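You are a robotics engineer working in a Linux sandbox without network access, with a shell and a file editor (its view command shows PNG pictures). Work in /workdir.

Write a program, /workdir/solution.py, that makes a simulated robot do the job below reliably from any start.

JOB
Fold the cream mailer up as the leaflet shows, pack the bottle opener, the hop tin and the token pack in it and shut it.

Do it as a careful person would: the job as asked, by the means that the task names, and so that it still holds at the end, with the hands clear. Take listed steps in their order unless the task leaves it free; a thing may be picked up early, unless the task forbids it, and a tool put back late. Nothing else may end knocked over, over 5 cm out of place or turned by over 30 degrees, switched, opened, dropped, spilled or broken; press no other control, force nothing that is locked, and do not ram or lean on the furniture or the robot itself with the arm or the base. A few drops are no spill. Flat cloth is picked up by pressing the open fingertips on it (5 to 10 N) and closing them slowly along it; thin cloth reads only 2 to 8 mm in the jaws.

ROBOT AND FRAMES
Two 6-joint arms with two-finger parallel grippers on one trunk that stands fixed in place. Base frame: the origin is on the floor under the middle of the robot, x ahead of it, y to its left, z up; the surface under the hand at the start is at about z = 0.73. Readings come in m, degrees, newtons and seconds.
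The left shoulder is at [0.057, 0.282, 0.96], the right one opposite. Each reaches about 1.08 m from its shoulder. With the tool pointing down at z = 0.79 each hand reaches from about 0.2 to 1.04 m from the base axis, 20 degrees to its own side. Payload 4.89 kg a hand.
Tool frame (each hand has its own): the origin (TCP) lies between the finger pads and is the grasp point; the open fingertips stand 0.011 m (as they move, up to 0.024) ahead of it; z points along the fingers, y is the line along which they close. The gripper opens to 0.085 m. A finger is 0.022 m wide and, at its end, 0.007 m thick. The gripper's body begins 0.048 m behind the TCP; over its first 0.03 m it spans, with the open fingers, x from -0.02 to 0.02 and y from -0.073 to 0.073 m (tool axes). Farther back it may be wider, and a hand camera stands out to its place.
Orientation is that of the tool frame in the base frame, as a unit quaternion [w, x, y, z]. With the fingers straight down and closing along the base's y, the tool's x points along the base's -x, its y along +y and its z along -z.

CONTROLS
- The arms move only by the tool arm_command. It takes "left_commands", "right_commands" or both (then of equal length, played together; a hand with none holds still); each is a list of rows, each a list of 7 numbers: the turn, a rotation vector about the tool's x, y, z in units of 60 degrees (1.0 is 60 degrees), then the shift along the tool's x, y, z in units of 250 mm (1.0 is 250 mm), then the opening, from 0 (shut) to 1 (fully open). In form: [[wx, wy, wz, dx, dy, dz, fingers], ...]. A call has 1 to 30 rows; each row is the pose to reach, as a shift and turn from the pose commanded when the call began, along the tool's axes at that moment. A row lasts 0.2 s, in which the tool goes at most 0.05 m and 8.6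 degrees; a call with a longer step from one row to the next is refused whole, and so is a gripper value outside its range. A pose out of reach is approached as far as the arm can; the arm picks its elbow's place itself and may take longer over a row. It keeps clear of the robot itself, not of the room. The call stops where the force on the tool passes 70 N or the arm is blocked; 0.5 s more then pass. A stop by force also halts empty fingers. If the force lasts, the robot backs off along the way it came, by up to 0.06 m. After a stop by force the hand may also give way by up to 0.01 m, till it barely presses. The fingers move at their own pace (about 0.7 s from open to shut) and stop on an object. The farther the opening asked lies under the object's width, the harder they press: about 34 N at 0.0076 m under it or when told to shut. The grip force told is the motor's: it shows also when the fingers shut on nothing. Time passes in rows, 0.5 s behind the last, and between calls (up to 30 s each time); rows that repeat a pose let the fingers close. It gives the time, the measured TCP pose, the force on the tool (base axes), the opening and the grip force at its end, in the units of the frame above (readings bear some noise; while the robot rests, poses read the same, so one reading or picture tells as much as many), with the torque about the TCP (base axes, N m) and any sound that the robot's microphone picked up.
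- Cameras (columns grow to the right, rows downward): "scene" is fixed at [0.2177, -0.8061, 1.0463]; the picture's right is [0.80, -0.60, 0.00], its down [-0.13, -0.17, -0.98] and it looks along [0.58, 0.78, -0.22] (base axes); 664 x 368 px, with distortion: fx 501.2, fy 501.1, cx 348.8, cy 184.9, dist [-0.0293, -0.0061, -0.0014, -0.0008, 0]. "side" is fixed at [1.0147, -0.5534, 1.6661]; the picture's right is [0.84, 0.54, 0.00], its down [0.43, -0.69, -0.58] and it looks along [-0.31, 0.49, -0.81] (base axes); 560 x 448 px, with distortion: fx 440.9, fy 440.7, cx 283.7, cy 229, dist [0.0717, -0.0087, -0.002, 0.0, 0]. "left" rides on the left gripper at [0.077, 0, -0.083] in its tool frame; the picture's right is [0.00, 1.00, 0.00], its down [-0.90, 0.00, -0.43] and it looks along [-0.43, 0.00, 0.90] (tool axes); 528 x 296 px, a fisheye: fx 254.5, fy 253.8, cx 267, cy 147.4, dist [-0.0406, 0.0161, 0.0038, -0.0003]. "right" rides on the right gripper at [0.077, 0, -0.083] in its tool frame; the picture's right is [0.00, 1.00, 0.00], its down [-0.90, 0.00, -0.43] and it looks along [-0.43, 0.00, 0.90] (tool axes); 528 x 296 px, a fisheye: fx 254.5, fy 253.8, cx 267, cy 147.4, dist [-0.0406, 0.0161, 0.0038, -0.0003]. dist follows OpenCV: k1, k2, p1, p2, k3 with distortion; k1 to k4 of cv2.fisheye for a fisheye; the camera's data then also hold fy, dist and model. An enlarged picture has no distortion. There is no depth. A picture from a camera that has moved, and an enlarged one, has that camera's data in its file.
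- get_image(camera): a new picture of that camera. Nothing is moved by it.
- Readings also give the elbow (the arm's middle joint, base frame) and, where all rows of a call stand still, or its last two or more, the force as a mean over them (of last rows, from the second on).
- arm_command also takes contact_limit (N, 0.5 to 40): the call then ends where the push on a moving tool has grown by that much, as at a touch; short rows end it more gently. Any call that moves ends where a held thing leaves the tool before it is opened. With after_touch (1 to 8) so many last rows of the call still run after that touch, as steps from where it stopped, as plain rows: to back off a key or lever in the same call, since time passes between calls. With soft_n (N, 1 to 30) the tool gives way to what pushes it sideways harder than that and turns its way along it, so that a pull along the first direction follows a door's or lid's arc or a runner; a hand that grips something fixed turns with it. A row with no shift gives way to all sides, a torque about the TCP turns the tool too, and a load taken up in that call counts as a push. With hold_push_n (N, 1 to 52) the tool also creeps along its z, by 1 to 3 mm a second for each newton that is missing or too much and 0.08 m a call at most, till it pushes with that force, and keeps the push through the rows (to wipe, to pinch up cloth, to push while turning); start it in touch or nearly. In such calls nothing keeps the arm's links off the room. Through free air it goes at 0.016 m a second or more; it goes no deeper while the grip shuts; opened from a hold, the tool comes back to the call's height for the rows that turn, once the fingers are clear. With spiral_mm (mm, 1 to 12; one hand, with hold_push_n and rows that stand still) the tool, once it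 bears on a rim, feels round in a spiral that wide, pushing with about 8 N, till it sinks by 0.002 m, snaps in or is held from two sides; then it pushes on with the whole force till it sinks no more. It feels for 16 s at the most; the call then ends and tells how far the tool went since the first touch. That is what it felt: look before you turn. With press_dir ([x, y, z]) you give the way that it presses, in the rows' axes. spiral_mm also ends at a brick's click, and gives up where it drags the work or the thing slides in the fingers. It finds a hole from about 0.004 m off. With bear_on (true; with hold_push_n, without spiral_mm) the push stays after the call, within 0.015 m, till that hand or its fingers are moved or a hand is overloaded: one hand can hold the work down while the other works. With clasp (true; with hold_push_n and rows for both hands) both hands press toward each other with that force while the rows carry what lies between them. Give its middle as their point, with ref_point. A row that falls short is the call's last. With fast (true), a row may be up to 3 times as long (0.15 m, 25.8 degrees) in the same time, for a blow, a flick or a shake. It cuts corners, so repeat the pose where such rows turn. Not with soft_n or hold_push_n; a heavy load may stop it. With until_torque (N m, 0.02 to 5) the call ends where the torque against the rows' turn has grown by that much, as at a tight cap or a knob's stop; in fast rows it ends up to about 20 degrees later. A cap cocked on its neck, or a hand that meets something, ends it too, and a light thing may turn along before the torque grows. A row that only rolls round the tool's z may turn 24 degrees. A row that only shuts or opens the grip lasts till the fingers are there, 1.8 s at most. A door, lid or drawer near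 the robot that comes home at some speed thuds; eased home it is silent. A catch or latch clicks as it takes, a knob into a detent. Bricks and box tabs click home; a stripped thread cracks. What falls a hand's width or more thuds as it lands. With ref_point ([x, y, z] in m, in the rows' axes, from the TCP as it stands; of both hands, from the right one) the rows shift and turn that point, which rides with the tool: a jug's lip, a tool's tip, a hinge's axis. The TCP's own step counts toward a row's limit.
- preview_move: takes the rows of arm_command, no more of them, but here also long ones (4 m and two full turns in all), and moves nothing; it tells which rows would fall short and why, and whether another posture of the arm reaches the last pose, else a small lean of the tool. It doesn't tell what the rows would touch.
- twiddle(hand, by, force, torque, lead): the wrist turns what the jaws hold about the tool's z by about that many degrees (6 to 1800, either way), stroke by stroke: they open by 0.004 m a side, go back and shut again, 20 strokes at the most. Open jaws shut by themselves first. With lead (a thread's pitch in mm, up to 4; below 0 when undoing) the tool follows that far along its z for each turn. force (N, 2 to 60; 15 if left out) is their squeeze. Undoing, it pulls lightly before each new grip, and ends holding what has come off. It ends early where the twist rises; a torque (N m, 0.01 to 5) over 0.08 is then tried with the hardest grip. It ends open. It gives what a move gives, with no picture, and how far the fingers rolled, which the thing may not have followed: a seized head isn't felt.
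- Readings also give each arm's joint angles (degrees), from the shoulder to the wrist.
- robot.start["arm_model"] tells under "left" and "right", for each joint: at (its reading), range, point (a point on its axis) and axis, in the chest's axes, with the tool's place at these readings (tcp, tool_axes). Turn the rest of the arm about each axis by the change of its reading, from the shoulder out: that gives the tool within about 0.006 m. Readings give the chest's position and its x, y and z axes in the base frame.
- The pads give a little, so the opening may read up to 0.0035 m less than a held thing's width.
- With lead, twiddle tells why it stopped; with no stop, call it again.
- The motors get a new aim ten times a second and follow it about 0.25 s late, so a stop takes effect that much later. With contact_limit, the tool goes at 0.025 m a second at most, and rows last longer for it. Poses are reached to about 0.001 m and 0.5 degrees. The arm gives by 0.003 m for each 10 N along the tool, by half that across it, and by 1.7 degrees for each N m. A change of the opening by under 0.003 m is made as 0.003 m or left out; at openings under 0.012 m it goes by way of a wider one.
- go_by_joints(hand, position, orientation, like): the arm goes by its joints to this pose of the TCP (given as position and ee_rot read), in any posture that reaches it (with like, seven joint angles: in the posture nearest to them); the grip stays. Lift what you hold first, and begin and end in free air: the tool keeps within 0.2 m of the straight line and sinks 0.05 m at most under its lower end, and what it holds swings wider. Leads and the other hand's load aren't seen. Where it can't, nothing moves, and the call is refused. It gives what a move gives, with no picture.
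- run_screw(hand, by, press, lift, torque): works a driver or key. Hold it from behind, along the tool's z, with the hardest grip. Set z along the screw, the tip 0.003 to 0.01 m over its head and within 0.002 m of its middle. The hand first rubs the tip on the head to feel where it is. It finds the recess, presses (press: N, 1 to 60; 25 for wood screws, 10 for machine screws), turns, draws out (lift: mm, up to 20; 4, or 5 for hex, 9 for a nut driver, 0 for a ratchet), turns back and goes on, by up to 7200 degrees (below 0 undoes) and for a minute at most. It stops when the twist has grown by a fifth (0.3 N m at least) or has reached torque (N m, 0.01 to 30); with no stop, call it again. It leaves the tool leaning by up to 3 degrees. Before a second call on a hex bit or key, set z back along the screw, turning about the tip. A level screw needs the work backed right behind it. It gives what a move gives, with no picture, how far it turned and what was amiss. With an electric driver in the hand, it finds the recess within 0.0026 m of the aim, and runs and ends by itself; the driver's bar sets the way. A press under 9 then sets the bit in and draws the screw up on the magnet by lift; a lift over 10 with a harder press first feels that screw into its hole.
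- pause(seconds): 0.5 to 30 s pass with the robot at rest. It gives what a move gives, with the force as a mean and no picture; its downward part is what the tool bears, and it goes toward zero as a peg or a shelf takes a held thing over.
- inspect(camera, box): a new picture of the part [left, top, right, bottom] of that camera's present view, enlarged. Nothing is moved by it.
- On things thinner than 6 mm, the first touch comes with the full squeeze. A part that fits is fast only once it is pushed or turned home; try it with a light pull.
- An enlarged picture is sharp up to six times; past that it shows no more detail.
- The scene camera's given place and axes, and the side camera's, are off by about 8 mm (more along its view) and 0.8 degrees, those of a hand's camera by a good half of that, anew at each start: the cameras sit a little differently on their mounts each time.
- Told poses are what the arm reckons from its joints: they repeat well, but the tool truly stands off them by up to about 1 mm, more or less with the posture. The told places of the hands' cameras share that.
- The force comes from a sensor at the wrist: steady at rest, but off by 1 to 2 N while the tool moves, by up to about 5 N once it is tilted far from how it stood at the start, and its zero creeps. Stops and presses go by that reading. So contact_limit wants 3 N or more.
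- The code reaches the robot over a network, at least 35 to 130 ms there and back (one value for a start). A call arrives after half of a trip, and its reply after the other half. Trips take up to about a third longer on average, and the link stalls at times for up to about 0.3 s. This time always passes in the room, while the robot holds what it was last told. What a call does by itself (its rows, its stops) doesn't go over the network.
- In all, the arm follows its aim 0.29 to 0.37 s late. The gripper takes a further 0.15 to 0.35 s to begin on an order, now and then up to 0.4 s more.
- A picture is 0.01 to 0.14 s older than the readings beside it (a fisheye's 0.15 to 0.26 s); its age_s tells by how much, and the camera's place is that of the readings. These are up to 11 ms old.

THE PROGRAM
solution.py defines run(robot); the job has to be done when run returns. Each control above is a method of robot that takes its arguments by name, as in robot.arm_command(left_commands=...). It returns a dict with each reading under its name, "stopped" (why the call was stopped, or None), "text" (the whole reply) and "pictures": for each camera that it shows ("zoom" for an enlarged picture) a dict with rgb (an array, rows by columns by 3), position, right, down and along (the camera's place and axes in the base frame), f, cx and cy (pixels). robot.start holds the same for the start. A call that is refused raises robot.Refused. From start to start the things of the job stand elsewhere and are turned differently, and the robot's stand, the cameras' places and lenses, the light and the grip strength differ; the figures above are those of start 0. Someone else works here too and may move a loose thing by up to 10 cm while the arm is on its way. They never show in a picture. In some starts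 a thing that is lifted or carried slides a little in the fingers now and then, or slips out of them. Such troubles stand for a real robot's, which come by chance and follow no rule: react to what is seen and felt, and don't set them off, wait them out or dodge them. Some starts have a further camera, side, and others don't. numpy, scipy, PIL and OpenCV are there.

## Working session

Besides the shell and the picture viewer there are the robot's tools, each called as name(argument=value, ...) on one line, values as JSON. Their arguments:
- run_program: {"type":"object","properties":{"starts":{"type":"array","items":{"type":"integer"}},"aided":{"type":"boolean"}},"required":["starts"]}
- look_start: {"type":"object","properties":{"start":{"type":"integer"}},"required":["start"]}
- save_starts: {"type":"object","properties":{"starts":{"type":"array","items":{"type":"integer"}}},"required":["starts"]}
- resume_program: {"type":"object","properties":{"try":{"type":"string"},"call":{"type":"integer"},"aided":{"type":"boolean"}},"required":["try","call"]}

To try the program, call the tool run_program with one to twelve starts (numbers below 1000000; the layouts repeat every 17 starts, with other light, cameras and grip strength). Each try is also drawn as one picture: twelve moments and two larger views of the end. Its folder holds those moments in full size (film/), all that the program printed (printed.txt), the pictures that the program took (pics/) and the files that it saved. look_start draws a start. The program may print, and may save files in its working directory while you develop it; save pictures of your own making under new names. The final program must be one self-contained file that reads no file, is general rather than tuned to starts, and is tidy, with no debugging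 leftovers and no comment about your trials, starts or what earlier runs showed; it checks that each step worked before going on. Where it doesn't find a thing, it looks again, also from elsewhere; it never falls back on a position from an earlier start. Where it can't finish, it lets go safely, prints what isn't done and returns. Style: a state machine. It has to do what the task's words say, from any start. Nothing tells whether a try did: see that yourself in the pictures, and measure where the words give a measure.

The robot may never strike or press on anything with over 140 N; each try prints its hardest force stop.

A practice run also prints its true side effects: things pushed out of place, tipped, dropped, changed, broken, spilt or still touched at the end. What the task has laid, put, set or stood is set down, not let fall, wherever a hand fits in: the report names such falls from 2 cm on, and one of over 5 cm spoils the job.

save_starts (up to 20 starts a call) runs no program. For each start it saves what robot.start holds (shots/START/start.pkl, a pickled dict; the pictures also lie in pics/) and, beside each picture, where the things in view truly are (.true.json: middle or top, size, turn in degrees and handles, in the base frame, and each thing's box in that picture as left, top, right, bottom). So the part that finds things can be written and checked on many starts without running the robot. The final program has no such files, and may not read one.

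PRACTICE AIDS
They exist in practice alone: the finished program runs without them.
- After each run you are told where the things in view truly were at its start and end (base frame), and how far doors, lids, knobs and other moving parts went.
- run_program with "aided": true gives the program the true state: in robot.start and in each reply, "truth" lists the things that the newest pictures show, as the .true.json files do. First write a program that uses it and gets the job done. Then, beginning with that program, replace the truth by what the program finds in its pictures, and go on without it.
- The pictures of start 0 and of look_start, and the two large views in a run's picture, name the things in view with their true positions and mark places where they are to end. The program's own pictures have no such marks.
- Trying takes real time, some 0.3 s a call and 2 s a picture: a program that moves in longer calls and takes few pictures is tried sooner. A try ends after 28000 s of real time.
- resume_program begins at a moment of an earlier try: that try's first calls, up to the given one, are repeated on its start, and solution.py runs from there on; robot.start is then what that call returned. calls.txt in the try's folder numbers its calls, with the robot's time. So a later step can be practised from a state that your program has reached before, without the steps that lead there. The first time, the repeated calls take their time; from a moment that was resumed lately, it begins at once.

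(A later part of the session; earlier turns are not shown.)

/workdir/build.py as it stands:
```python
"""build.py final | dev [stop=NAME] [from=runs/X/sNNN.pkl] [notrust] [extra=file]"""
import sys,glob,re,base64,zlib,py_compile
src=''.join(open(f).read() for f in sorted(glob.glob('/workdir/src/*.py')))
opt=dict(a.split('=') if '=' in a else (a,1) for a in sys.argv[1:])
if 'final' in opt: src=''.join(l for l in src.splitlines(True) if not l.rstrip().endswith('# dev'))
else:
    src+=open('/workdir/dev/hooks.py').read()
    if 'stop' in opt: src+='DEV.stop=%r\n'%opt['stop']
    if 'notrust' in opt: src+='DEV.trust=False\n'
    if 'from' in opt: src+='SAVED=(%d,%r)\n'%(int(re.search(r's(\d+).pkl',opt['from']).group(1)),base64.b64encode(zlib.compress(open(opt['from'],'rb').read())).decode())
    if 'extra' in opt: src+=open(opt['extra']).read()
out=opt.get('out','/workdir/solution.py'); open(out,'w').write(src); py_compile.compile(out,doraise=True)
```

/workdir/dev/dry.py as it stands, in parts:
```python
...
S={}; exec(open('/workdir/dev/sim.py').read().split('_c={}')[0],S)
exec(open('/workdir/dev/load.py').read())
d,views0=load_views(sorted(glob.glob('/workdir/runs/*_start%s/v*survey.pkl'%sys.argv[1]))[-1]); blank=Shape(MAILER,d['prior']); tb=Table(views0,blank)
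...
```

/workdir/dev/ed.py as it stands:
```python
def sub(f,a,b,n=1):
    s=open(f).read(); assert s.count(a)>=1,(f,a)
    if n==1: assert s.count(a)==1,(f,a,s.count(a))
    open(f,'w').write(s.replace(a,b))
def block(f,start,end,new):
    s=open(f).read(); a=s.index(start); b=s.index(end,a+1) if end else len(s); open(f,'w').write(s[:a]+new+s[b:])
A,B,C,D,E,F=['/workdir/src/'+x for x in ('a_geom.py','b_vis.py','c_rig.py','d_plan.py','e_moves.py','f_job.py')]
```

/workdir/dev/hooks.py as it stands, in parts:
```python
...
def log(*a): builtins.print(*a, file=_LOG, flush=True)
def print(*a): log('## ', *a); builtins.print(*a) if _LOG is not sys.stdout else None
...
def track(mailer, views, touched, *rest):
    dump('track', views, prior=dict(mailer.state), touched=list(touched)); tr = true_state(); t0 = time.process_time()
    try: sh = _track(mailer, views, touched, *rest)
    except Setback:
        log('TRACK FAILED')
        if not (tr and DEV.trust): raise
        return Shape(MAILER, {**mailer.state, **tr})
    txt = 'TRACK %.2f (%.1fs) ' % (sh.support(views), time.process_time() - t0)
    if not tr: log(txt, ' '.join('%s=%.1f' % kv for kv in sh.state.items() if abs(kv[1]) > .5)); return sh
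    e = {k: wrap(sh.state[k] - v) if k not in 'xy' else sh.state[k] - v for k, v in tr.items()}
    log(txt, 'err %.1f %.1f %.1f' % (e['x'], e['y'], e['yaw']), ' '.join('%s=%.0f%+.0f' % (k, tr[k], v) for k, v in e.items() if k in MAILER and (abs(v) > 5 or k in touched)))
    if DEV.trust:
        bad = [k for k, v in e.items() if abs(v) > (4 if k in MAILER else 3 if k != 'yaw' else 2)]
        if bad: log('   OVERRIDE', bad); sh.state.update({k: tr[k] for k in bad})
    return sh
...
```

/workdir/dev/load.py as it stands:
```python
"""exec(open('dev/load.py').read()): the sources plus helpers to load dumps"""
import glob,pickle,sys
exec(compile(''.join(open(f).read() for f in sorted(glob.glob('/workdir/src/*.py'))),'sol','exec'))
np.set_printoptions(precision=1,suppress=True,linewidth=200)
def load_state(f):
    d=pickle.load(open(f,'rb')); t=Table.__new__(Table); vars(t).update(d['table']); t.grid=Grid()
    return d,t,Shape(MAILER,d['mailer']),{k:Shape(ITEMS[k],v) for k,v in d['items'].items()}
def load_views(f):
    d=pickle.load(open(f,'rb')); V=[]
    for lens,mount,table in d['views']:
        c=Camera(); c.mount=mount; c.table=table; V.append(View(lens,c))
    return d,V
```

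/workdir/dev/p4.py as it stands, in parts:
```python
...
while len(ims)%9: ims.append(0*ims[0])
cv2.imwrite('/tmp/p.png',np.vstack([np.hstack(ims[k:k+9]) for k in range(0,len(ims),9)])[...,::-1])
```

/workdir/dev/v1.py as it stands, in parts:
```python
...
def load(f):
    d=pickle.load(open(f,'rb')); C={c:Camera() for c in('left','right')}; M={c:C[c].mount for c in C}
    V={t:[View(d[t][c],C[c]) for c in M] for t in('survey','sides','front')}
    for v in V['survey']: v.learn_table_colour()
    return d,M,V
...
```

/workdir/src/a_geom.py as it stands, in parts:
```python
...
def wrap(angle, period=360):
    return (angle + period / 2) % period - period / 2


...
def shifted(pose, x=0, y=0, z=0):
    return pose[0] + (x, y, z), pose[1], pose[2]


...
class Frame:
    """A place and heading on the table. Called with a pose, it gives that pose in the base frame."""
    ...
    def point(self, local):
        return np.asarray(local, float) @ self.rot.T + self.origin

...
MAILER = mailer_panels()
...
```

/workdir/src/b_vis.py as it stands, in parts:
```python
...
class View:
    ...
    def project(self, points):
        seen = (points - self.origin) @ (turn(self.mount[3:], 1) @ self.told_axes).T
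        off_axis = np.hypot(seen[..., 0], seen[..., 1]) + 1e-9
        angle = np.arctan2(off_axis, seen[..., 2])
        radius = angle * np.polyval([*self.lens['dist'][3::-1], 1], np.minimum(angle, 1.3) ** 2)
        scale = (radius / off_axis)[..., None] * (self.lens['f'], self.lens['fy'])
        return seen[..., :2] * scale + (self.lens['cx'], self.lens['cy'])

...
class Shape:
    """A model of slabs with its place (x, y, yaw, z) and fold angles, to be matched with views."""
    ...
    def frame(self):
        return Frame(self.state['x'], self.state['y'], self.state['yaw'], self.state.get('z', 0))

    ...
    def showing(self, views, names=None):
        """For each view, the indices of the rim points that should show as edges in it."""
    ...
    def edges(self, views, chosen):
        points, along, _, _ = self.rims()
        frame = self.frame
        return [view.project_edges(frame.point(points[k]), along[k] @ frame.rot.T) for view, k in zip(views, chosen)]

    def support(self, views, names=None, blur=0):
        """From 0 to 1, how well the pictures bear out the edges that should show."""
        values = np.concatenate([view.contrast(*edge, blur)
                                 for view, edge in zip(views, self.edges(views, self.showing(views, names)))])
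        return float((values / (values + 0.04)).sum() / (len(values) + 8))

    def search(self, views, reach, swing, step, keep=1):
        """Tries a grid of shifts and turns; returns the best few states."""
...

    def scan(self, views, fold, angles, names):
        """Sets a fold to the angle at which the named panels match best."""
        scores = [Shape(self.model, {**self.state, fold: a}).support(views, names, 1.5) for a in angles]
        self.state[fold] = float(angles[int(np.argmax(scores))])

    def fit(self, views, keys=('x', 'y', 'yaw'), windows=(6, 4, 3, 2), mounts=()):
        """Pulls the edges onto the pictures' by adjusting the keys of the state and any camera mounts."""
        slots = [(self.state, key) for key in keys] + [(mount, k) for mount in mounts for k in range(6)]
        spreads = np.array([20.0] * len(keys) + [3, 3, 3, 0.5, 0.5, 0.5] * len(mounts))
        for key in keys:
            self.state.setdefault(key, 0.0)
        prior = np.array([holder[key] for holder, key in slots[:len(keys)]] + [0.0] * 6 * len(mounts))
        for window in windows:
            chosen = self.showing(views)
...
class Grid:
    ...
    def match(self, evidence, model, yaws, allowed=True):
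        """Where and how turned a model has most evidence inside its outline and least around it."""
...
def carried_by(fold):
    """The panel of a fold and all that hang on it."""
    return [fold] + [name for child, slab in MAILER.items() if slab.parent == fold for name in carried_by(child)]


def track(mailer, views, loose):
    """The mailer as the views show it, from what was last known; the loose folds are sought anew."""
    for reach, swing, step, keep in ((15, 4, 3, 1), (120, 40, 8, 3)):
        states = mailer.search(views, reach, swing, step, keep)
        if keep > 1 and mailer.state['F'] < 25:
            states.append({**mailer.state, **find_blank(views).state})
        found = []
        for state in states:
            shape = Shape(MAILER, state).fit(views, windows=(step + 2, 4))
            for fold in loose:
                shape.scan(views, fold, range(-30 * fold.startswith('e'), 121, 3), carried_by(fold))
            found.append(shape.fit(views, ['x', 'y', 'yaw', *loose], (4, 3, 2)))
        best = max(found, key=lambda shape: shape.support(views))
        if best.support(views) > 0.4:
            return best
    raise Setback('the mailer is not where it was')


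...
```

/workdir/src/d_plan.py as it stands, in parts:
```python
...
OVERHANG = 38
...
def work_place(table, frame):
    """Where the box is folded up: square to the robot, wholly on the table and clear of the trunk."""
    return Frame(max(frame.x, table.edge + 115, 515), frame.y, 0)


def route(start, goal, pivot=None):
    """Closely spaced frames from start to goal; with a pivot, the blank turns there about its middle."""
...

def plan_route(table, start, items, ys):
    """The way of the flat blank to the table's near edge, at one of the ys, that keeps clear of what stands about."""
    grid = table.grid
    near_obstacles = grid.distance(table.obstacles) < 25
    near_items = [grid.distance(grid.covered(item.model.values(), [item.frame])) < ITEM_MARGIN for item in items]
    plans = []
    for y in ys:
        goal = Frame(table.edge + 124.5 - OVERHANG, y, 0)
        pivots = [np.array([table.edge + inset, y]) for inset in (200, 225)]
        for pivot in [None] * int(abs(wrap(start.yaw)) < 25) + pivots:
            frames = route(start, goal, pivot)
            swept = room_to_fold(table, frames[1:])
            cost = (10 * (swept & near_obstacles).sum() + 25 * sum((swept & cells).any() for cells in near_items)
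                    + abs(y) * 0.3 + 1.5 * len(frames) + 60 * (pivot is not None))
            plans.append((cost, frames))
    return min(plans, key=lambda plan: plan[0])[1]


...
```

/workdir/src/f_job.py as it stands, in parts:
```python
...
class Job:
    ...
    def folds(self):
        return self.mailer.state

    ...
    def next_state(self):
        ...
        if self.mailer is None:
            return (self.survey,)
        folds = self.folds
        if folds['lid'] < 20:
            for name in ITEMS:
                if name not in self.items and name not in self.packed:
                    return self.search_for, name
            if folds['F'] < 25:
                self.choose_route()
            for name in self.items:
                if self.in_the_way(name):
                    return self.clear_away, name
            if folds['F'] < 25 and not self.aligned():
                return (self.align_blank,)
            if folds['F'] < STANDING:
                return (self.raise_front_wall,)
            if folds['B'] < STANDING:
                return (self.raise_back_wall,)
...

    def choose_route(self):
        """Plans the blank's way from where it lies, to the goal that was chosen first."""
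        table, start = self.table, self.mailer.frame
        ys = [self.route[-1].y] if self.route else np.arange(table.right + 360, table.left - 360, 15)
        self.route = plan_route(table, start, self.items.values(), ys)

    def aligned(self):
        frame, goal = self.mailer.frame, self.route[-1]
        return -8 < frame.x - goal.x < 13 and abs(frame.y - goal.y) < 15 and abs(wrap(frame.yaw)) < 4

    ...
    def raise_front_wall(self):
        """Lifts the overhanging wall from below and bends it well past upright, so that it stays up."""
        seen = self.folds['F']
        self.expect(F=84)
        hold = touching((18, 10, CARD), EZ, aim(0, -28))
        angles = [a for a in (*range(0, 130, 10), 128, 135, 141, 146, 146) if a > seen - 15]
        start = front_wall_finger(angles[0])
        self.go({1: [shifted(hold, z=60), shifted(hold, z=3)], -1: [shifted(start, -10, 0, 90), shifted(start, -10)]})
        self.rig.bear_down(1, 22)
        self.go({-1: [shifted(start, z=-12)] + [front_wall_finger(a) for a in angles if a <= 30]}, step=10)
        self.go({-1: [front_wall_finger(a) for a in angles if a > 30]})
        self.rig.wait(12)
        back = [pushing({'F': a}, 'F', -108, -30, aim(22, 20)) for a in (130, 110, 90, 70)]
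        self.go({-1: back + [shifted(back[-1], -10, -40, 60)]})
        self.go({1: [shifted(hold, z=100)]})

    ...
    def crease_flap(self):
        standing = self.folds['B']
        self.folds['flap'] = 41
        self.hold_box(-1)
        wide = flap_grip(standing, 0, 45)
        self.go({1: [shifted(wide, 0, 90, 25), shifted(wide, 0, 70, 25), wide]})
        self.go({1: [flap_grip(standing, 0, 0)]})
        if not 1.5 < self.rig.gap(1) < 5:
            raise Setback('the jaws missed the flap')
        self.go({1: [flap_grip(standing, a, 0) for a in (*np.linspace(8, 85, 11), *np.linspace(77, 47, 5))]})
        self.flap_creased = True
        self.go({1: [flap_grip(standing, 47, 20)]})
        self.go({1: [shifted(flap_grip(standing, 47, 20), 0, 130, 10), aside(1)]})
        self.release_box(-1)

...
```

```bash
cd /workdir; python3 - <<'EOF'
exec(open('/workdir/dev/ed.py').read())
sub(D,"table.edge + 115, 515)","table.edge + 115, 555)")
block(D,"def plan_route","    grid = table.grid\n    near_obstacles",'''def plan_route(table, start, items, goal=None):
    """The way of the flat blank to a goal at the table's near edge that keeps clear of what stands about."""
''')
sub(D,"""    plans = []
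    for y in ys:
        goal = Frame(table.edge + 124.5 - OVERHANG, y, 0)
""","""    x = max(table.edge + 124.5 - OVERHANG, 444)
    plans = []
    for y in [goal.y] if goal else np.arange(max(table.right + 360, 375 - x), table.left - 360, 15):
""")
sub(D,"frames = route(start, goal, pivot)","frames = route(start, Frame(x, y, 0), pivot)")
block(F,"    def choose_route","    def aligned","")
sub(F,"                self.choose_route()\n","                self.route = plan_route(self.table, self.frame, self.items.values(), self.route and self.route[-1])\n")
sub(F,"shifted(back[-1], -10, -40, 60)","shifted(back[-1], -10, -15, 60)")
EOF
cat > dev/brief.py <<'EOF'
"""brief.py runNNN [-v]: one block per try: states, setbacks, worst tracking errors, big forces"""
import sys,glob,re
for f in sorted(glob.glob('/workdir/runs/%s*/log.txt'%sys.argv[1])):
    out=[];big={};errs=[];fn=''
    for l in open(f):
        l=l.rstrip()
        if l.startswith('==='):
            m=l.split(None,3); out.append(m[1]+':'+''.join(w[:4] for w in m[2].split('_'))+re.sub(r"[(),']|bottle |token |hop ",'',m[3]))
        elif l.startswith('##'): out.append('['+l[4:110]+']')
        elif l.startswith('END'): out.append('\n   '+l)
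        elif l.startswith('TRACK'):
            m=re.match(r'TRACK ([\d.]+) \S+ +err (\S+) (\S+) (\S+)(.*)',l)
            if not m:
                m=re.match(r'TRACK ([\d.]+)',l)
                if not m or float(m.group(1))<.48: out.append('{'+l[:14]+'}')
                continue
            bad=[k for k in m.group(5).split() if abs(int(re.search(r'[+-]\d+$',k).group(0)))>4]
            if float(m.group(1))<.48 or max(abs(float(m.group(2))),abs(float(m.group(3))))>3 or abs(float(m.group(4)))>1.5 or bad: out.append('{%s %s,%s,%s %s}'%(*m.groups()[:4],' '.join(bad)))
        elif l.startswith('   item') and 'err' in l:
            e=[float(x) for x in re.search(r'err \[(.*?)\]',l).group(1).split()]
            if 'tilt' in l: errs.append(l)
            if len(l.split('  '))and max(map(abs,e))>(4 if 'tilt' in l else 12): out.append('<%s %s>'%(l.split()[2],e))
        else:
            m=re.match(r'(\d+) t\d+ (\S+) .*L(\S+) R(\S+) o',l)
            if m:
                F=max(sum(float(x)**2 for x in m.group(k).split(','))**.5 for k in (3,4))
                if F>38: big[m.group(2)]=max(big.get(m.group(2),0),int(F))
                if re.search('thud|crack|left the',l): out.append('!%s %s!'%(m.group(1),l[m.end():][8:70]))
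    print(f.split('/')[3],' '.join(out),'\n   forces',big,' '.join(re.sub(r'.*?(\w+) err.*(\[.*\] yaw \S+ tilt \S+)',r'\1\2',e) for e in errs[-3:]))
EOF
python3 dev/brief.py 030
```

```text
030_start187 0:surv 12:aligblan 24:aligblan {0.74 0.5,3.1,0.4 } 36:aligblan 48:aligblan 61:raisfronwall 71:raisbackwall 93:foldears-1 109:foldears1 125:rollsidewall1 151:rollsidewall-1 !163  stopped in row 2 (right hand): the held thing left the tool; ! {0.54 0.2,1.8,-0.1 tR=93-8 iR=87+8} 176:packopener {0.55 0.1,1.8,-0.1 tR=93-8 iR=87+8} 192:pushhomeopener {0.55 0.1,1.9,0.0 tR=93-8 iR=87+8} 199:packpack [pack ['token pack']: it is no longer there] {0.55 0.2,1.7,-0.1 tR=93-8 iR=87+8} 206:searforpack {0.54 0.7,1.9,-0.0 tR=93-8 iR=87+8} 215:packpack [pack ['token pack']: it is no longer there] {0.55 0.9,1.7,-0.0 tR=93-8 iR=87+8} 222:searforpack {0.54 0.4,1.8,-0.1 tR=93-8 iR=87+8} 231:packpack [pack ['token pack']: it is no longer there] {0.54 -0.2,1.7,-0.1 tR=93-8 iR=87+8} 238:searforpack {0.54 0.0,1.7,-0.1 tR=93-8 iR=87+8} 247:packpack [pack ['token pack']: it is no longer there] {0.56 -0.5,1.9,-0.0 tR=93-8 iR=87+8} 254:searforpack [Not done: packing the token pack, packing the hop tin, shutting the lid] 
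   END F=89 B=89 lid=0 flap=0 eFL=90 eBL=90 oL=90 tL=85 iL=94 wL=1 eFR=90 eBR=90 oR=90 tR=93 iR=87 wR=0 
   forces {} opener[37.7 -1.1 12. ] yaw -89 tilt 0 opener[37.5 -1.2 12. ] yaw -89 tilt 0 opener[38.  -1.4 12. ] yaw -89 tilt 0
030_start189 0:surv 12:cleaawaypack 26:aligblan 39:aligblan 51:aligblan 64:raisfronwall 74:raisbackwall 96:foldears-1 112:foldears1 128:rollsidewall1 154:rollsidewall-1 !165  stopped in row 2 (right hand): the held thing left the tool; ! !167  stopped in row 2 (right hand): the held thing left the tool; ! 186:packopener 201:pushhomeopener 208:packpack 223:pushhomepack 230:packtin 245:creaflap 258:creawing1 270:creawing-1 282:shutlid {0.65 -0.2,0.5,0.3 lid=91+7} 304:None [The mailer is folded, packed and shut.] 
   END F=89 B=91 lid=91 flap=89 eFL=90 eBL=90 oL=90 tL=83 iL=96 wL=91 eFR=90 eBR=90 oR=90 tR=86 iR=93 wR=93 
   forces {} opener[38.7 -0.3 12. ] yaw -90 tilt 0 pack[-20.4 -46.2  12. ] yaw -91 tilt 0 tin[-15.2  35.8  12. ] yaw -170 tilt 0
030_start191 0:surv 12:cleaawaypack 26:aligblan 38:aligblan 51:aligblan 63:aligblan 75:raisfronwall 85:raisbackwall {0.62 0.1,-1.5,-0.4 eBL=-25+24} 107:foldears-1 {0.59 -0.1,-1.9,0.1 eBL=-25+24} <pack [-20.9, 2.4, 89.0]> 123:foldears1 139:rollsidewall1 !152  stopped in row 2 (left hand): the held thing left the tool; t! 166:rollsidewall-1 190:packopener 206:pushhomeopener 213:packpack 228:pushhomepack <pack [1.1, -2.8, 4.7]> 235:packtin 250:creaflap 263:creawing1 275:creawing-1 287:shutlid {0.68 -1.2,-1.8,0.2 lid=91+9} 309:None [The mailer is folded, packed and shut.] 
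   END F=89 B=91 lid=91 flap=89 eFL=90 eBL=90 oL=90 tL=84 iL=96 wL=92 eFR=90 eBR=90 oR=90 tR=85 iR=95 wR=92 
   forces {} opener[39.2  2.7 12. ] yaw -90 tilt 0 pack[-21.9 -47.2  12. ] yaw 88 tilt 0 tin[-18.7  34.8  12. ] yaw 171 tilt 0
030_start192 0:surv 12:cleaawayopener 26:cleaawaypack 40:aligblan 52:raisfronwall 62:raisbackwall 84:foldears-1 100:foldears1 116:rollsidewall1 142:rollsidewall-1 166:packopener 181:pushhomeopener 188:packpack <opener [0.5, -4.8, -1.5]> 203:pushhomepack <opener [0.4, -5.1, -0.9]> 210:packtin 225:creaflap 238:creawing1 250:creawing-1 <opener [-0.3, -4.6, 0.0]> 262:shutlid {0.64 -2.2,-1.3,-0.7 lid=91+8} 284:None [The mailer is folded, packed and shut.] 
   END F=89 B=91 lid=91 flap=89 eFL=90 eBL=90 oL=90 tL=88 iL=91 wL=94 eFR=90 eBR=90 oR=90 tR=88 iR=92 wR=91 
   forces {} opener[38.6  2.8 12. ] yaw -90 tilt 0 pack[-18.6 -45.9  12. ] yaw -91 tilt 0 tin[-17.2  36.1  12. ] yaw 80 tilt 0
030_start193 0:surv 12:cleaawayopener 26:cleaawaypack 40:aligblan 52:aligblan 64:aligblan 76:raisfronwall 86:raisbackwall {0.58 -1.0,-1.6,-0.2 eBR=-16+9} 108:foldears-1 124:foldears1 140:rollsidewall1 172:rollsidewall-1 202:packopener 217:pushhomeopener 224:pushhomeopener 231:packpack 246:pushhomepack <opener [-0.6, -4.1, -1.2]> 253:packtin 268:creaflap <opener [-6.8, -4.2, -7.7]> 281:creawing1 293:creawing-1 <opener [-6.8, -2.4, -8.0]> 305:shutlid !312  stopped in row 2 (right hand): the held thing left the tool; ! {0.65 -4.0,-1.5,0.4 lid=91+8} 328:None [The mailer is folded, packed and shut.] 
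   END F=89 B=91 lid=91 flap=88 eFL=90 eBL=90 oL=90 tL=87 iL=92 wL=91 eFR=90 eBR=90 oR=90 tR=87 iR=92 wR=91 
   forces {} opener[39.3  0.2 12. ] yaw -89 tilt 0 pack[-16.6 -47.9  12. ] yaw -90 tilt 0 tin[-11.7  34.2  12. ] yaw -113 tilt 0
030_start194 0:surv 12:cleaawayopener 26:cleaawaypack 40:aligblan 52:aligblan 64:aligblan 76:raisfronwall 86:raisbackwall 108:foldears-1 124:foldears1 140:rollsidewall1 166:rollsidewall-1 {0.55 -0.5,-0.7,-0.1 iR=89+6} 190:packopener {0.56 -0.1,-0.9,-0.1 iR=89+6} 206:pushhomeopener {0.58 0.2,-0.8,-0.1 iR=89+6} 213:packpack {0.56 -0.0,-0.8,-0.1 iR=89+6} <opener [-3.3, -3.1, -5.3]> 228:pushhomepack {0.56 -0.0,-0.9,0.0 iR=89+6} <opener [-6.7, -1.6, -9.2]> 235:packtin {0.58 -0.2,-0.9,-0.1 iR=89+6} 250:creaflap {0.55 0.2,0.0,-0.2 iR=90+6} <opener [-6.3, -2.0, -9.4]> 263:creawing1 {0.53 0.2,-0.6,-0.2 iR=90+5} 275:creawing-1 {0.54 -0.2,-0.1,0.3 iR=90+5} <opener [-6.6, -1.8, -9.7]> 287:shutlid {0.62 -0.9,-0.6,-0.4 lid=91+10} 309:None [The mailer is folded, packed and shut.] 
   END F=89 B=91 lid=91 flap=88 eFL=90 eBL=90 oL=90 tL=87 iL=92 wL=91 eFR=90 eBR=90 oR=90 tR=89 iR=90 wR=93 
   forces {} opener[38.7 -0.5 12. ] yaw -89 tilt 0 pack[-19.5 -46.3  12. ] yaw -91 tilt 0 tin[-17.1  35.7  12. ] yaw -44 tilt 0
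030_start196 0:surv 12:cleaawaypack 26:aligblan 39:raisfronwall 49:raisbackwall 71:foldears-1 [fold_ears [-1]: a pose was out of reach] [retreat: a pose was out of reach] 81:foldears-1 [fold_ears [-1]: a pose was out of reach] [retreat: a pose was out of reach] 91:foldears-1 [fold_ears [-1]: a pose was out of reach] [retreat: a pose was out of reach] 101:foldears-1 [Not done: folding the mailer, packing the bottle opener, packing the token pack, packing the hop tin, shut] 
   END F=84 B=84 lid=0 flap=0 eFL=-0 eBL=-25 oL=0 tL=-0 iL=1 wL=1 eFR=-0 eBR=-25 oR=0 tR=0 iR=-0 wR=0 
   forces {} 
030_start198 0:surv 12:cleaawayopener 26:cleaawaytin 40:aligblan 52:aligblan 64:aligblan 77:raisfronwall 87:raisbackwall 109:foldears-1 125:foldears1 141:rollsidewall1 {0.65 -0.3,0.4,0.6 iL=90+5} 167:rollsidewall-1 {0.65 -0.6,-0.1,0.5 iL=90+5 iR=89+6} 191:packopener {0.63 -0.7,0.3,0.4 iL=90+5 iR=89+6} 206:pushhomeopener {0.65 -0.2,-0.1,0.5 iL=90+5 iR=89+6} 213:pushhomeopener {0.66 -0.5,0.1,0.5 iL=90+5 iR=89+6} 220:packpack {0.65 -0.5,-0.1,0.5 iL=90+5 iR=89+6} 235:pushhomepack {0.67 -0.5,0.2,0.6 iL=90+5 iR=89+6} 242:packtin {0.67 0.0,-0.3,0.5 iL=90+5 iR=89+6} 257:creaflap {0.62 -0.1,0.5,-0.1 iL=90+5 iR=90+6} 270:creawing1 {0.61 0.1,0.4,-0.4 wL=91-96 iR=90+5} 282:creawing1 {0.60 0.4,0.4,-0.3 wL=98-96 iR=90+5} 294:creawing1 {0.57 -0.4,0.5,0.0 wL=98-6 iR=90+5} 306:creawing-1 {0.54 -0.2,0.4,-0.0 wL=98-6} 318:shutlid {0.65 -0.5,0.8,-0.4 lid=91+21 wL=98-6} 340:None [The mailer is folded, packed and shut.] 
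   END F=89 B=91 lid=91 flap=89 eFL=90 eBL=90 oL=90 tL=89 iL=90 wL=98 eFR=90 eBR=90 oR=90 tR=89 iR=90 wR=93 
   forces {} opener[36.7  0.2 12. ] yaw -90 tilt 0 pack[-20.3 -45.9  12. ] yaw -90 tilt 0 tin[-17.3  36.1  12. ] yaw 135 tilt 0
```

```bash
cd /workdir; cat > dev/p5.py <<'EOF'
exec(open('/workdir/dev/load.py').read())
np.set_printoptions(precision=2)
f=sys.argv[1]; fold=sys.argv[2]; d,V=load_views(f); sh=track(Shape(MAILER,d['prior']),V,d['touched']+['F','B'])
print({k:round(sh.state[k],1) for k in ['x','y','yaw','B',*d['touched']]},d['truth'][fold])
A=range(0,121,6); print(np.array([Shape(MAILER,{**sh.state,fold:a}).support(V,carried_by(fold),1.5) for a in A]))
tr=Shape(MAILER,{**sh.state,fold:d['truth'][fold]})
ims=[]
for v in V:
    im=cv2.resize(v.lens['rgb'],None,fx=2,fy=2,interpolation=cv2.INTER_CUBIC)
    for s,c in ((sh,(255,0,0)),(tr,(0,0,255))):
        for (px,n) in s.edges([v],s.showing([v],carried_by(fold))):
            for p in px: cv2.circle(im,tuple((p*2+.5).astype(int)),1,c,-1)
    ims.append(im)
cv2.imwrite('/tmp/p.png',np.vstack(ims)[...,::-1])
EOF
python3 dev/p5.py runs/030_start198/v282_track.pkl wL
```

```text
{'x': np.float64(617.6), 'y': np.float64(-1.1), 'yaw': np.float64(-0.4), 'B': np.float64(86.6), 'F': np.float64(88.0), 'wL': np.float64(-4.5)} 91.2
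[0.26 0.23 0.19 0.17 0.15 0.16 0.16 0.15 0.15 0.17 0.19 0.13 0.2  0.18 0.18 0.19 0.21 0.2  0.13 0.13 0.15]
```

View /tmp/p.png

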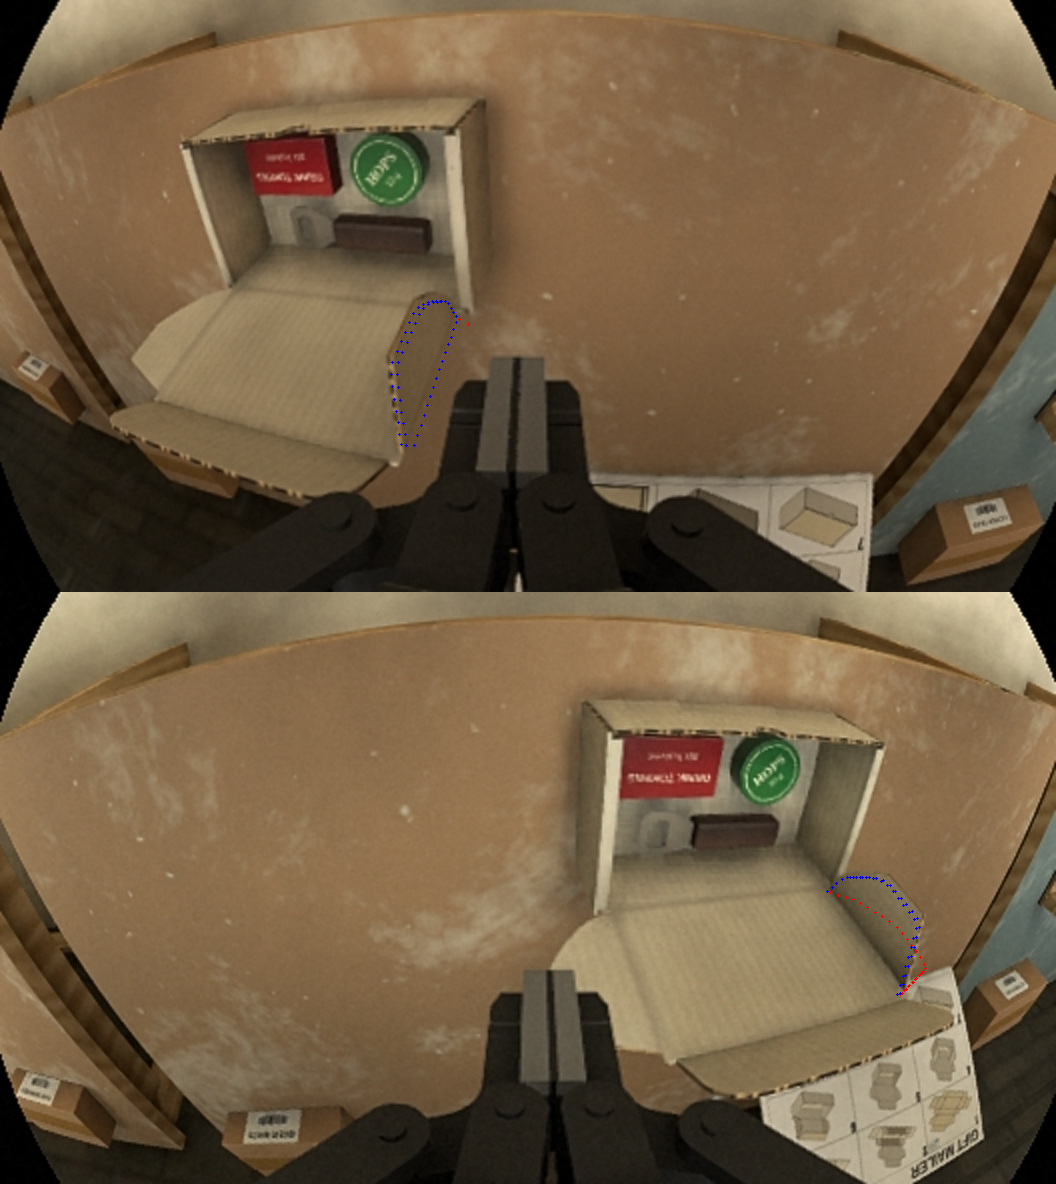

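```bash
cd /workdir; cat > dev/tr.py <<'EOF'
"""tr.py 'glob' [only]: replays track on saved looks; prints error statistics per fold"""
exec(open('/workdir/dev/load.py').read())
from multiprocessing import Pool
from collections import defaultdict
cv2.setNumThreads(1)
def one(f):
    d=pickle.load(open(f,'rb'))
    if not d['truth'] or not d['touched'] or (len(sys.argv)>2 and not any(re.match(sys.argv[2],k) for k in d['touched'])): return
    d,V=load_views(f)
    try: sh=track(Shape(MAILER,d['prior']),V,d['touched'])
    except Setback: return f,None,0
    return f,{k:(d['truth'][k],wrap(sh.state[k]-d['truth'][k])) for k in ['x','y','yaw',*d['touched']]},sh.support(V)
E=defaultdict(list)
with Pool(2) as p:
    for r in p.map(one,sorted(glob.glob('/workdir/runs/%s/v*track.pkl'%sys.argv[1])),4):
        if not r: continue
        f,e,s=r
        if e is None: print(f,'FAILED'); continue
        for k,(t,v) in e.items():
            E[re.sub('[LR]$','',k)].append(v)
            if abs(v)>(5 if k in MAILER else 3.5): print(f[14:],k,'%.0f%+.0f'%(t,v),'%.2f'%s)
for k,v in E.items(): print(k,len(v),'mean %.1f sd %.1f min %.1f max %.1f'%(np.mean(v),np.std(v),min(v),max(v)))
EOF
time python3 dev/tr.py '030*'
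```

```text
030_start189/v304_track.pkl lid 91+7 0.65
030_start191/v107_track.pkl eBL -25+24 0.62
030_start191/v309_track.pkl lid 91+9 0.68
030_start192/v284_track.pkl lid 91+8 0.64
030_start193/v108_track.pkl eBR -16+9 0.58
030_start193/v328_track.pkl x 558-4 0.65
030_start193/v328_track.pkl lid 91+8 0.65
030_start194/v309_track.pkl lid 91+10 0.62
030_start198/v282_track.pkl wL 91-96 0.61
030_start198/v294_track.pkl wL 98-96 0.60
030_start198/v306_track.pkl wL 98-6 0.57
030_start198/v340_track.pkl lid 91+21 0.65
x 114 mean -0.2 sd 1.2 min -4.0 max 2.0
y 114 mean -0.3 sd 1.3 min -2.3 max 2.6
yaw 114 mean 0.0 sd 0.3 min -0.7 max 0.6
F 108 mean 0.3 sd 0.9 min -1.7 max 2.1
B 100 mean -0.0 sd 0.8 min -2.7 max 1.2
eB 33 mean 1.6 sd 4.3 min -2.1 max 24.3
eF 17 mean 0.5 sd 0.8 min -0.7 max 2.6
w 14 mean -13.3 sd 33.8 min -96.3 max 4.2
lid 6 mean 10.7 sd 4.6 min 7.4 max 20.8
real	0m43.256s
user	1m24.182s
sys	0m0.792s
```

```bash
cd /workdir; cat > dev/p6.py <<'EOF'
exec(open('/workdir/dev/load.py').read())
ims=[]
for f in sys.argv[1:]:
    d,V=load_views(f); tr=Shape(MAILER,d['truth']); tr.fit(V,windows=(3,2)); print({k:round(float(v),1) for k,v in tr.state.items() if k in('B','lid','flap','wL','wR')},[v.mount for v in V])
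    row=[]
    for v in V:
        im=cv2.resize(v.lens['rgb'],None,fx=3,fy=3,interpolation=cv2.INTER_CUBIC)
        for (px,n) in tr.edges([v],tr.showing([v])):
            for p in px: cv2.circle(im,tuple((p*3+1).astype(int)),1,(0,0,255),-1)
        c=(v.project(tr.frame.point((40,0,120)))*3).astype(int); x0=int(np.clip(c[0]-390,0,1584-780)); row.append(im[150:780,x0:x0+780])
    ims.append(np.hstack(row))
cv2.imwrite('/tmp/p.png',np.vstack(ims)[...,::-1])
EOF
python3 dev/p6.py runs/030_start198/v318_track.pkl runs/030_start192/v262_track.pkl
```

```text
{'B': 89.0, 'lid': -0.8, 'flap': 36.8, 'wL': 97.8, 'wR': 93.3} [array([ 2.8, -0.1, 14.2,  0.5, -0.2,  0. ]), array([-0.2, -2.6,  8.2, -0.4,  0.3, -0. ])]
{'B': 89.0, 'lid': -0.9, 'flap': 37.2, 'wL': 93.8, 'wR': 91.2} [array([ 0.8, -1.7,  3.4,  0.1, -0.2, -0. ]), array([-0.2,  3.3, -1. ,  0.3, -0.1, -0. ])]
```

View /tmp/p.png

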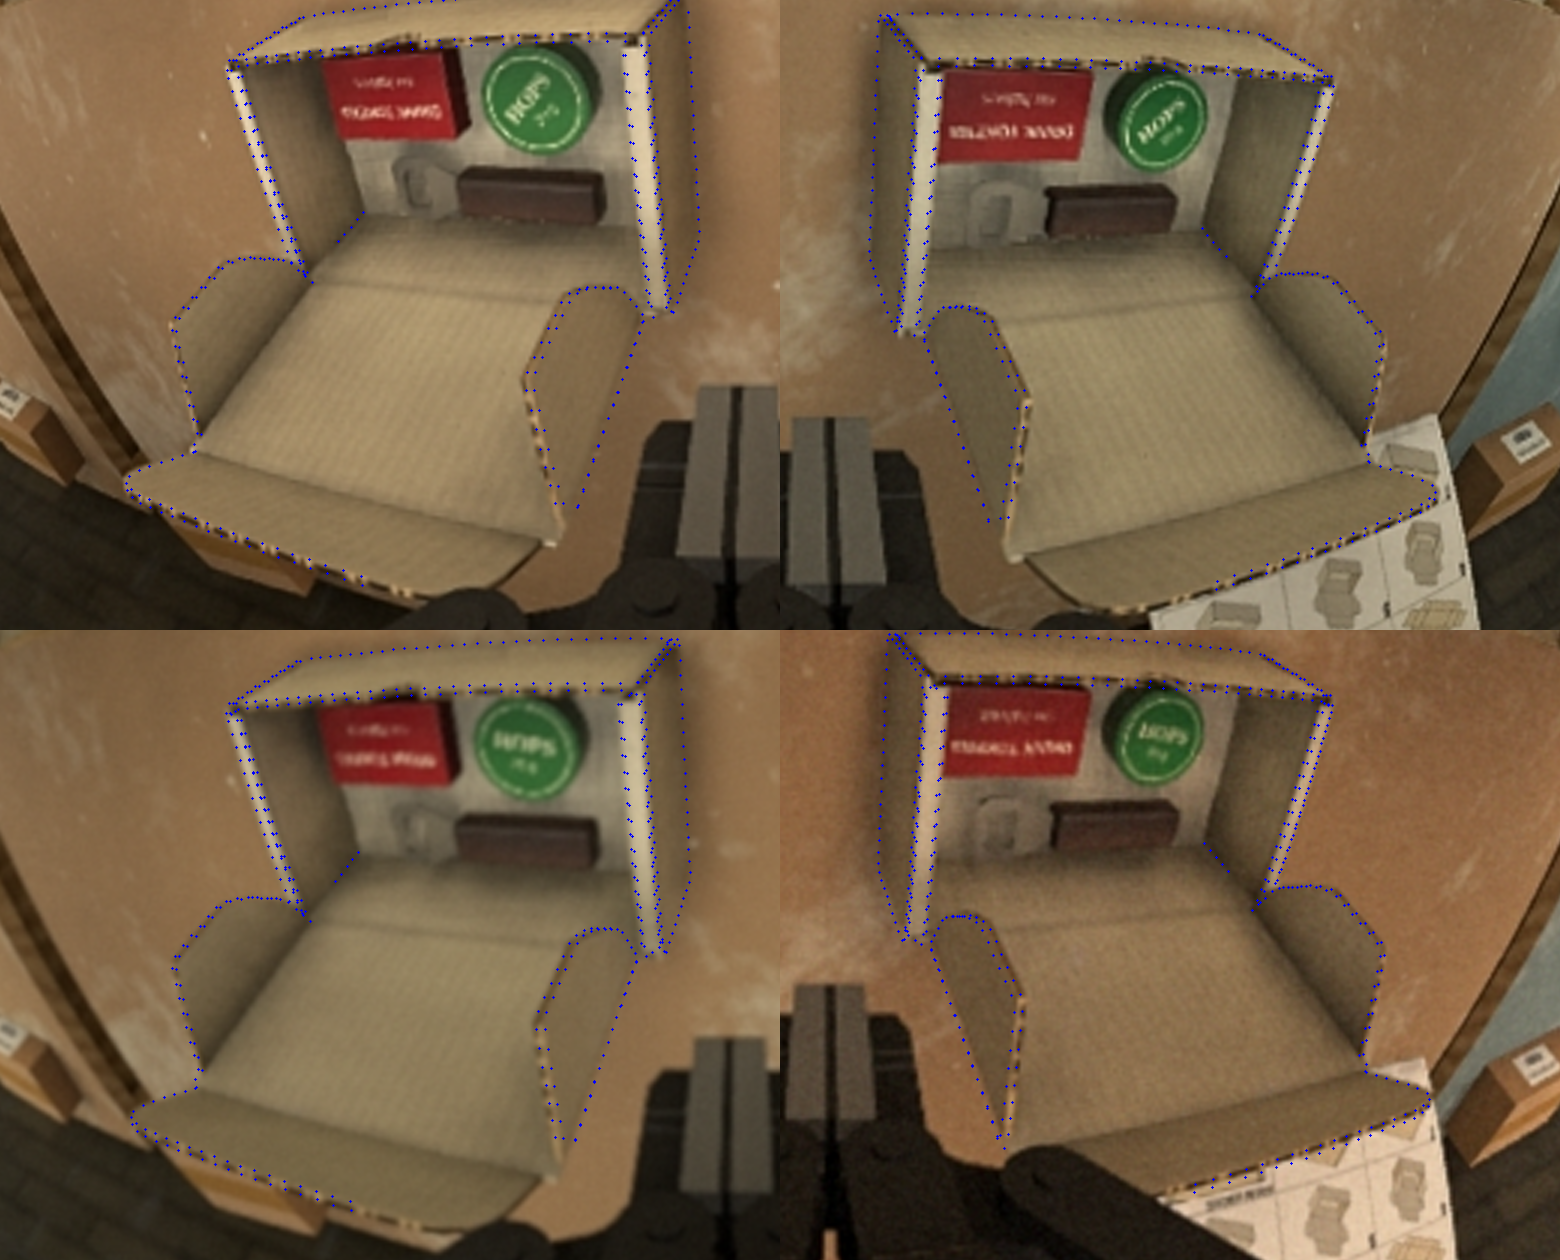

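```bash
cd /workdir; python3 - <<'EOF'
exec(open('/workdir/dev/ed.py').read())
block(B,"    def scan(self","    def fit(self",'''    def scan(self, views, fold, angles, names):
        """Sets a fold to the angle at which the named panels match best; near its old angle, if in doubt."""
        scores = [Shape(self.model, {**self.state, fold: a}).support(views, names, 1.5)
                  + 0.06 * (abs(a - self.state[fold]) < 12) for a in angles]
        self.state[fold] = float(angles[int(np.argmax(scores))])

''')
sub(B,"""            for fold in loose:
                shape.scan(views, fold, range(-30 * fold.startswith('e'), 121, 3), carried_by(fold))
            found.append(shape.fit(views, ['x', 'y', 'yaw', *loose], (4, 3, 2)))
""","""            for fold in loose:
                angles = range(-30 * fold.startswith('e'), 93 if fold == 'lid' else 121, 3)
                shape.scan(views, fold, angles, carried_by(fold))
                if fold == 'B':
                    shape.fit(views, ['x', 'y', 'yaw', 'B'], (4, 3))
            found.append(shape.fit(views, ['x', 'y', 'yaw', *(fold for fold in loose if fold != 'lid')], (4, 3, 2)))
""")
sub(F,"self.folds['flap'] = 41","self.folds['flap'] = 38")
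sub('/workdir/dev/tr.py',"    d,V=load_views(f)\n","    d,V=load_views(f)\n    if d['prior']['flap']==41: d['prior']['flap']=38\n")
EOF
python3 dev/tr.py '030*'; grep -h "crease_flap\|crease_wing" runs/030*/log.txt | grep -o "flap=[0-9]*" | tr '\n' ' '; for s in 189/v304 198/v340; do python3 dev/p5.py runs/030_start${s}_track.pkl lid; done;  python3 dev/p5.py runs/030_start198/v282_track.pkl wL
```

```text
030_start189/v304_track.pkl x 664-4 0.60
030_start191/v309_track.pkl x 660-4 0.59
030_start192/v284_track.pkl x 562-5 0.60
030_start193/v108_track.pkl eBR -16+9 0.58
030_start193/v328_track.pkl x 558-7 0.59
030_start194/v309_track.pkl x 614-5 0.56
030_start196/v091_track.pkl eBR -25+24 0.54
x 114 mean -0.3 sd 1.5 min -6.8 max 2.1
y 114 mean -0.3 sd 1.3 min -2.2 max 2.6
yaw 114 mean 0.0 sd 0.3 min -0.6 max 0.6
F 108 mean 0.3 sd 0.9 min -1.7 max 1.8
B 100 mean 0.2 sd 0.6 min -1.2 max 1.2
eB 33 mean 1.6 sd 4.3 min -2.1 max 23.9
eF 17 mean 0.3 sd 0.5 min -0.8 max 1.7
w 14 mean 1.1 sd 1.3 min -0.7 max 3.2
lid 6 mean -1.0 sd 0.1 min -1.2 max -1.0
flap=46 flap=38 flap=47 flap=38 flap=47 flap=38 flap=47 flap=38 flap=46 flap=38 flap=46 flap=38 {'x': np.float64(665.7), 'y': np.float64(-16.9), 'yaw': np.float64(1.4), 'B': np.float64(91.5), 'lid': 90.0} 91.0
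[0.08 0.06 0.1  0.08 0.07 0.11 0.25 0.29 0.23 0.31 0.34 0.37 0.31 0.51 0.59 0.73 0.65 0.64 0.64 0.64 0.64]
{'x': np.float64(616.4), 'y': np.float64(-1.8), 'yaw': np.float64(0.7), 'B': np.float64(91.8), 'lid': 90.0} 91.0
[0.09 0.09 0.11 0.07 0.08 0.13 0.3  0.3  0.24 0.32 0.36 0.38 0.32 0.54 0.59 0.74 0.7  0.69 0.69 0.69 0.66]
{'x': np.float64(617.4), 'y': np.float64(-1.1), 'yaw': np.float64(-0.2), 'B': np.float64(86.7), 'F': np.float64(88.2), 'wL': np.float64(96.0)} 91.2
[0.26 0.23 0.19 0.16 0.15 0.16 0.16 0.14 0.13 0.17 0.19 0.12 0.19 0.18 0.19 0.21 0.22 0.2  0.14 0.14 0.16]
```

```bash
cd /workdir; python3 dev/dry.py 196 | tail -5 | cut -c1-300; python3 build.py dev notrust
```

```text
raise_front_wall 1191 rbody=166
raise_front_wall 1193 rbody=171
raise_front_wall 1194 rbody=190

GOAL 444.0 -9.0 table 350.0 -585.0 625.0 blank {'x': 647, 'y': -55, 'yaw': 93} end 555 -9.0 {'bottle opener': (512, 427), 'token pack': (430, -430), 'hop tin': (666, 355)}
```

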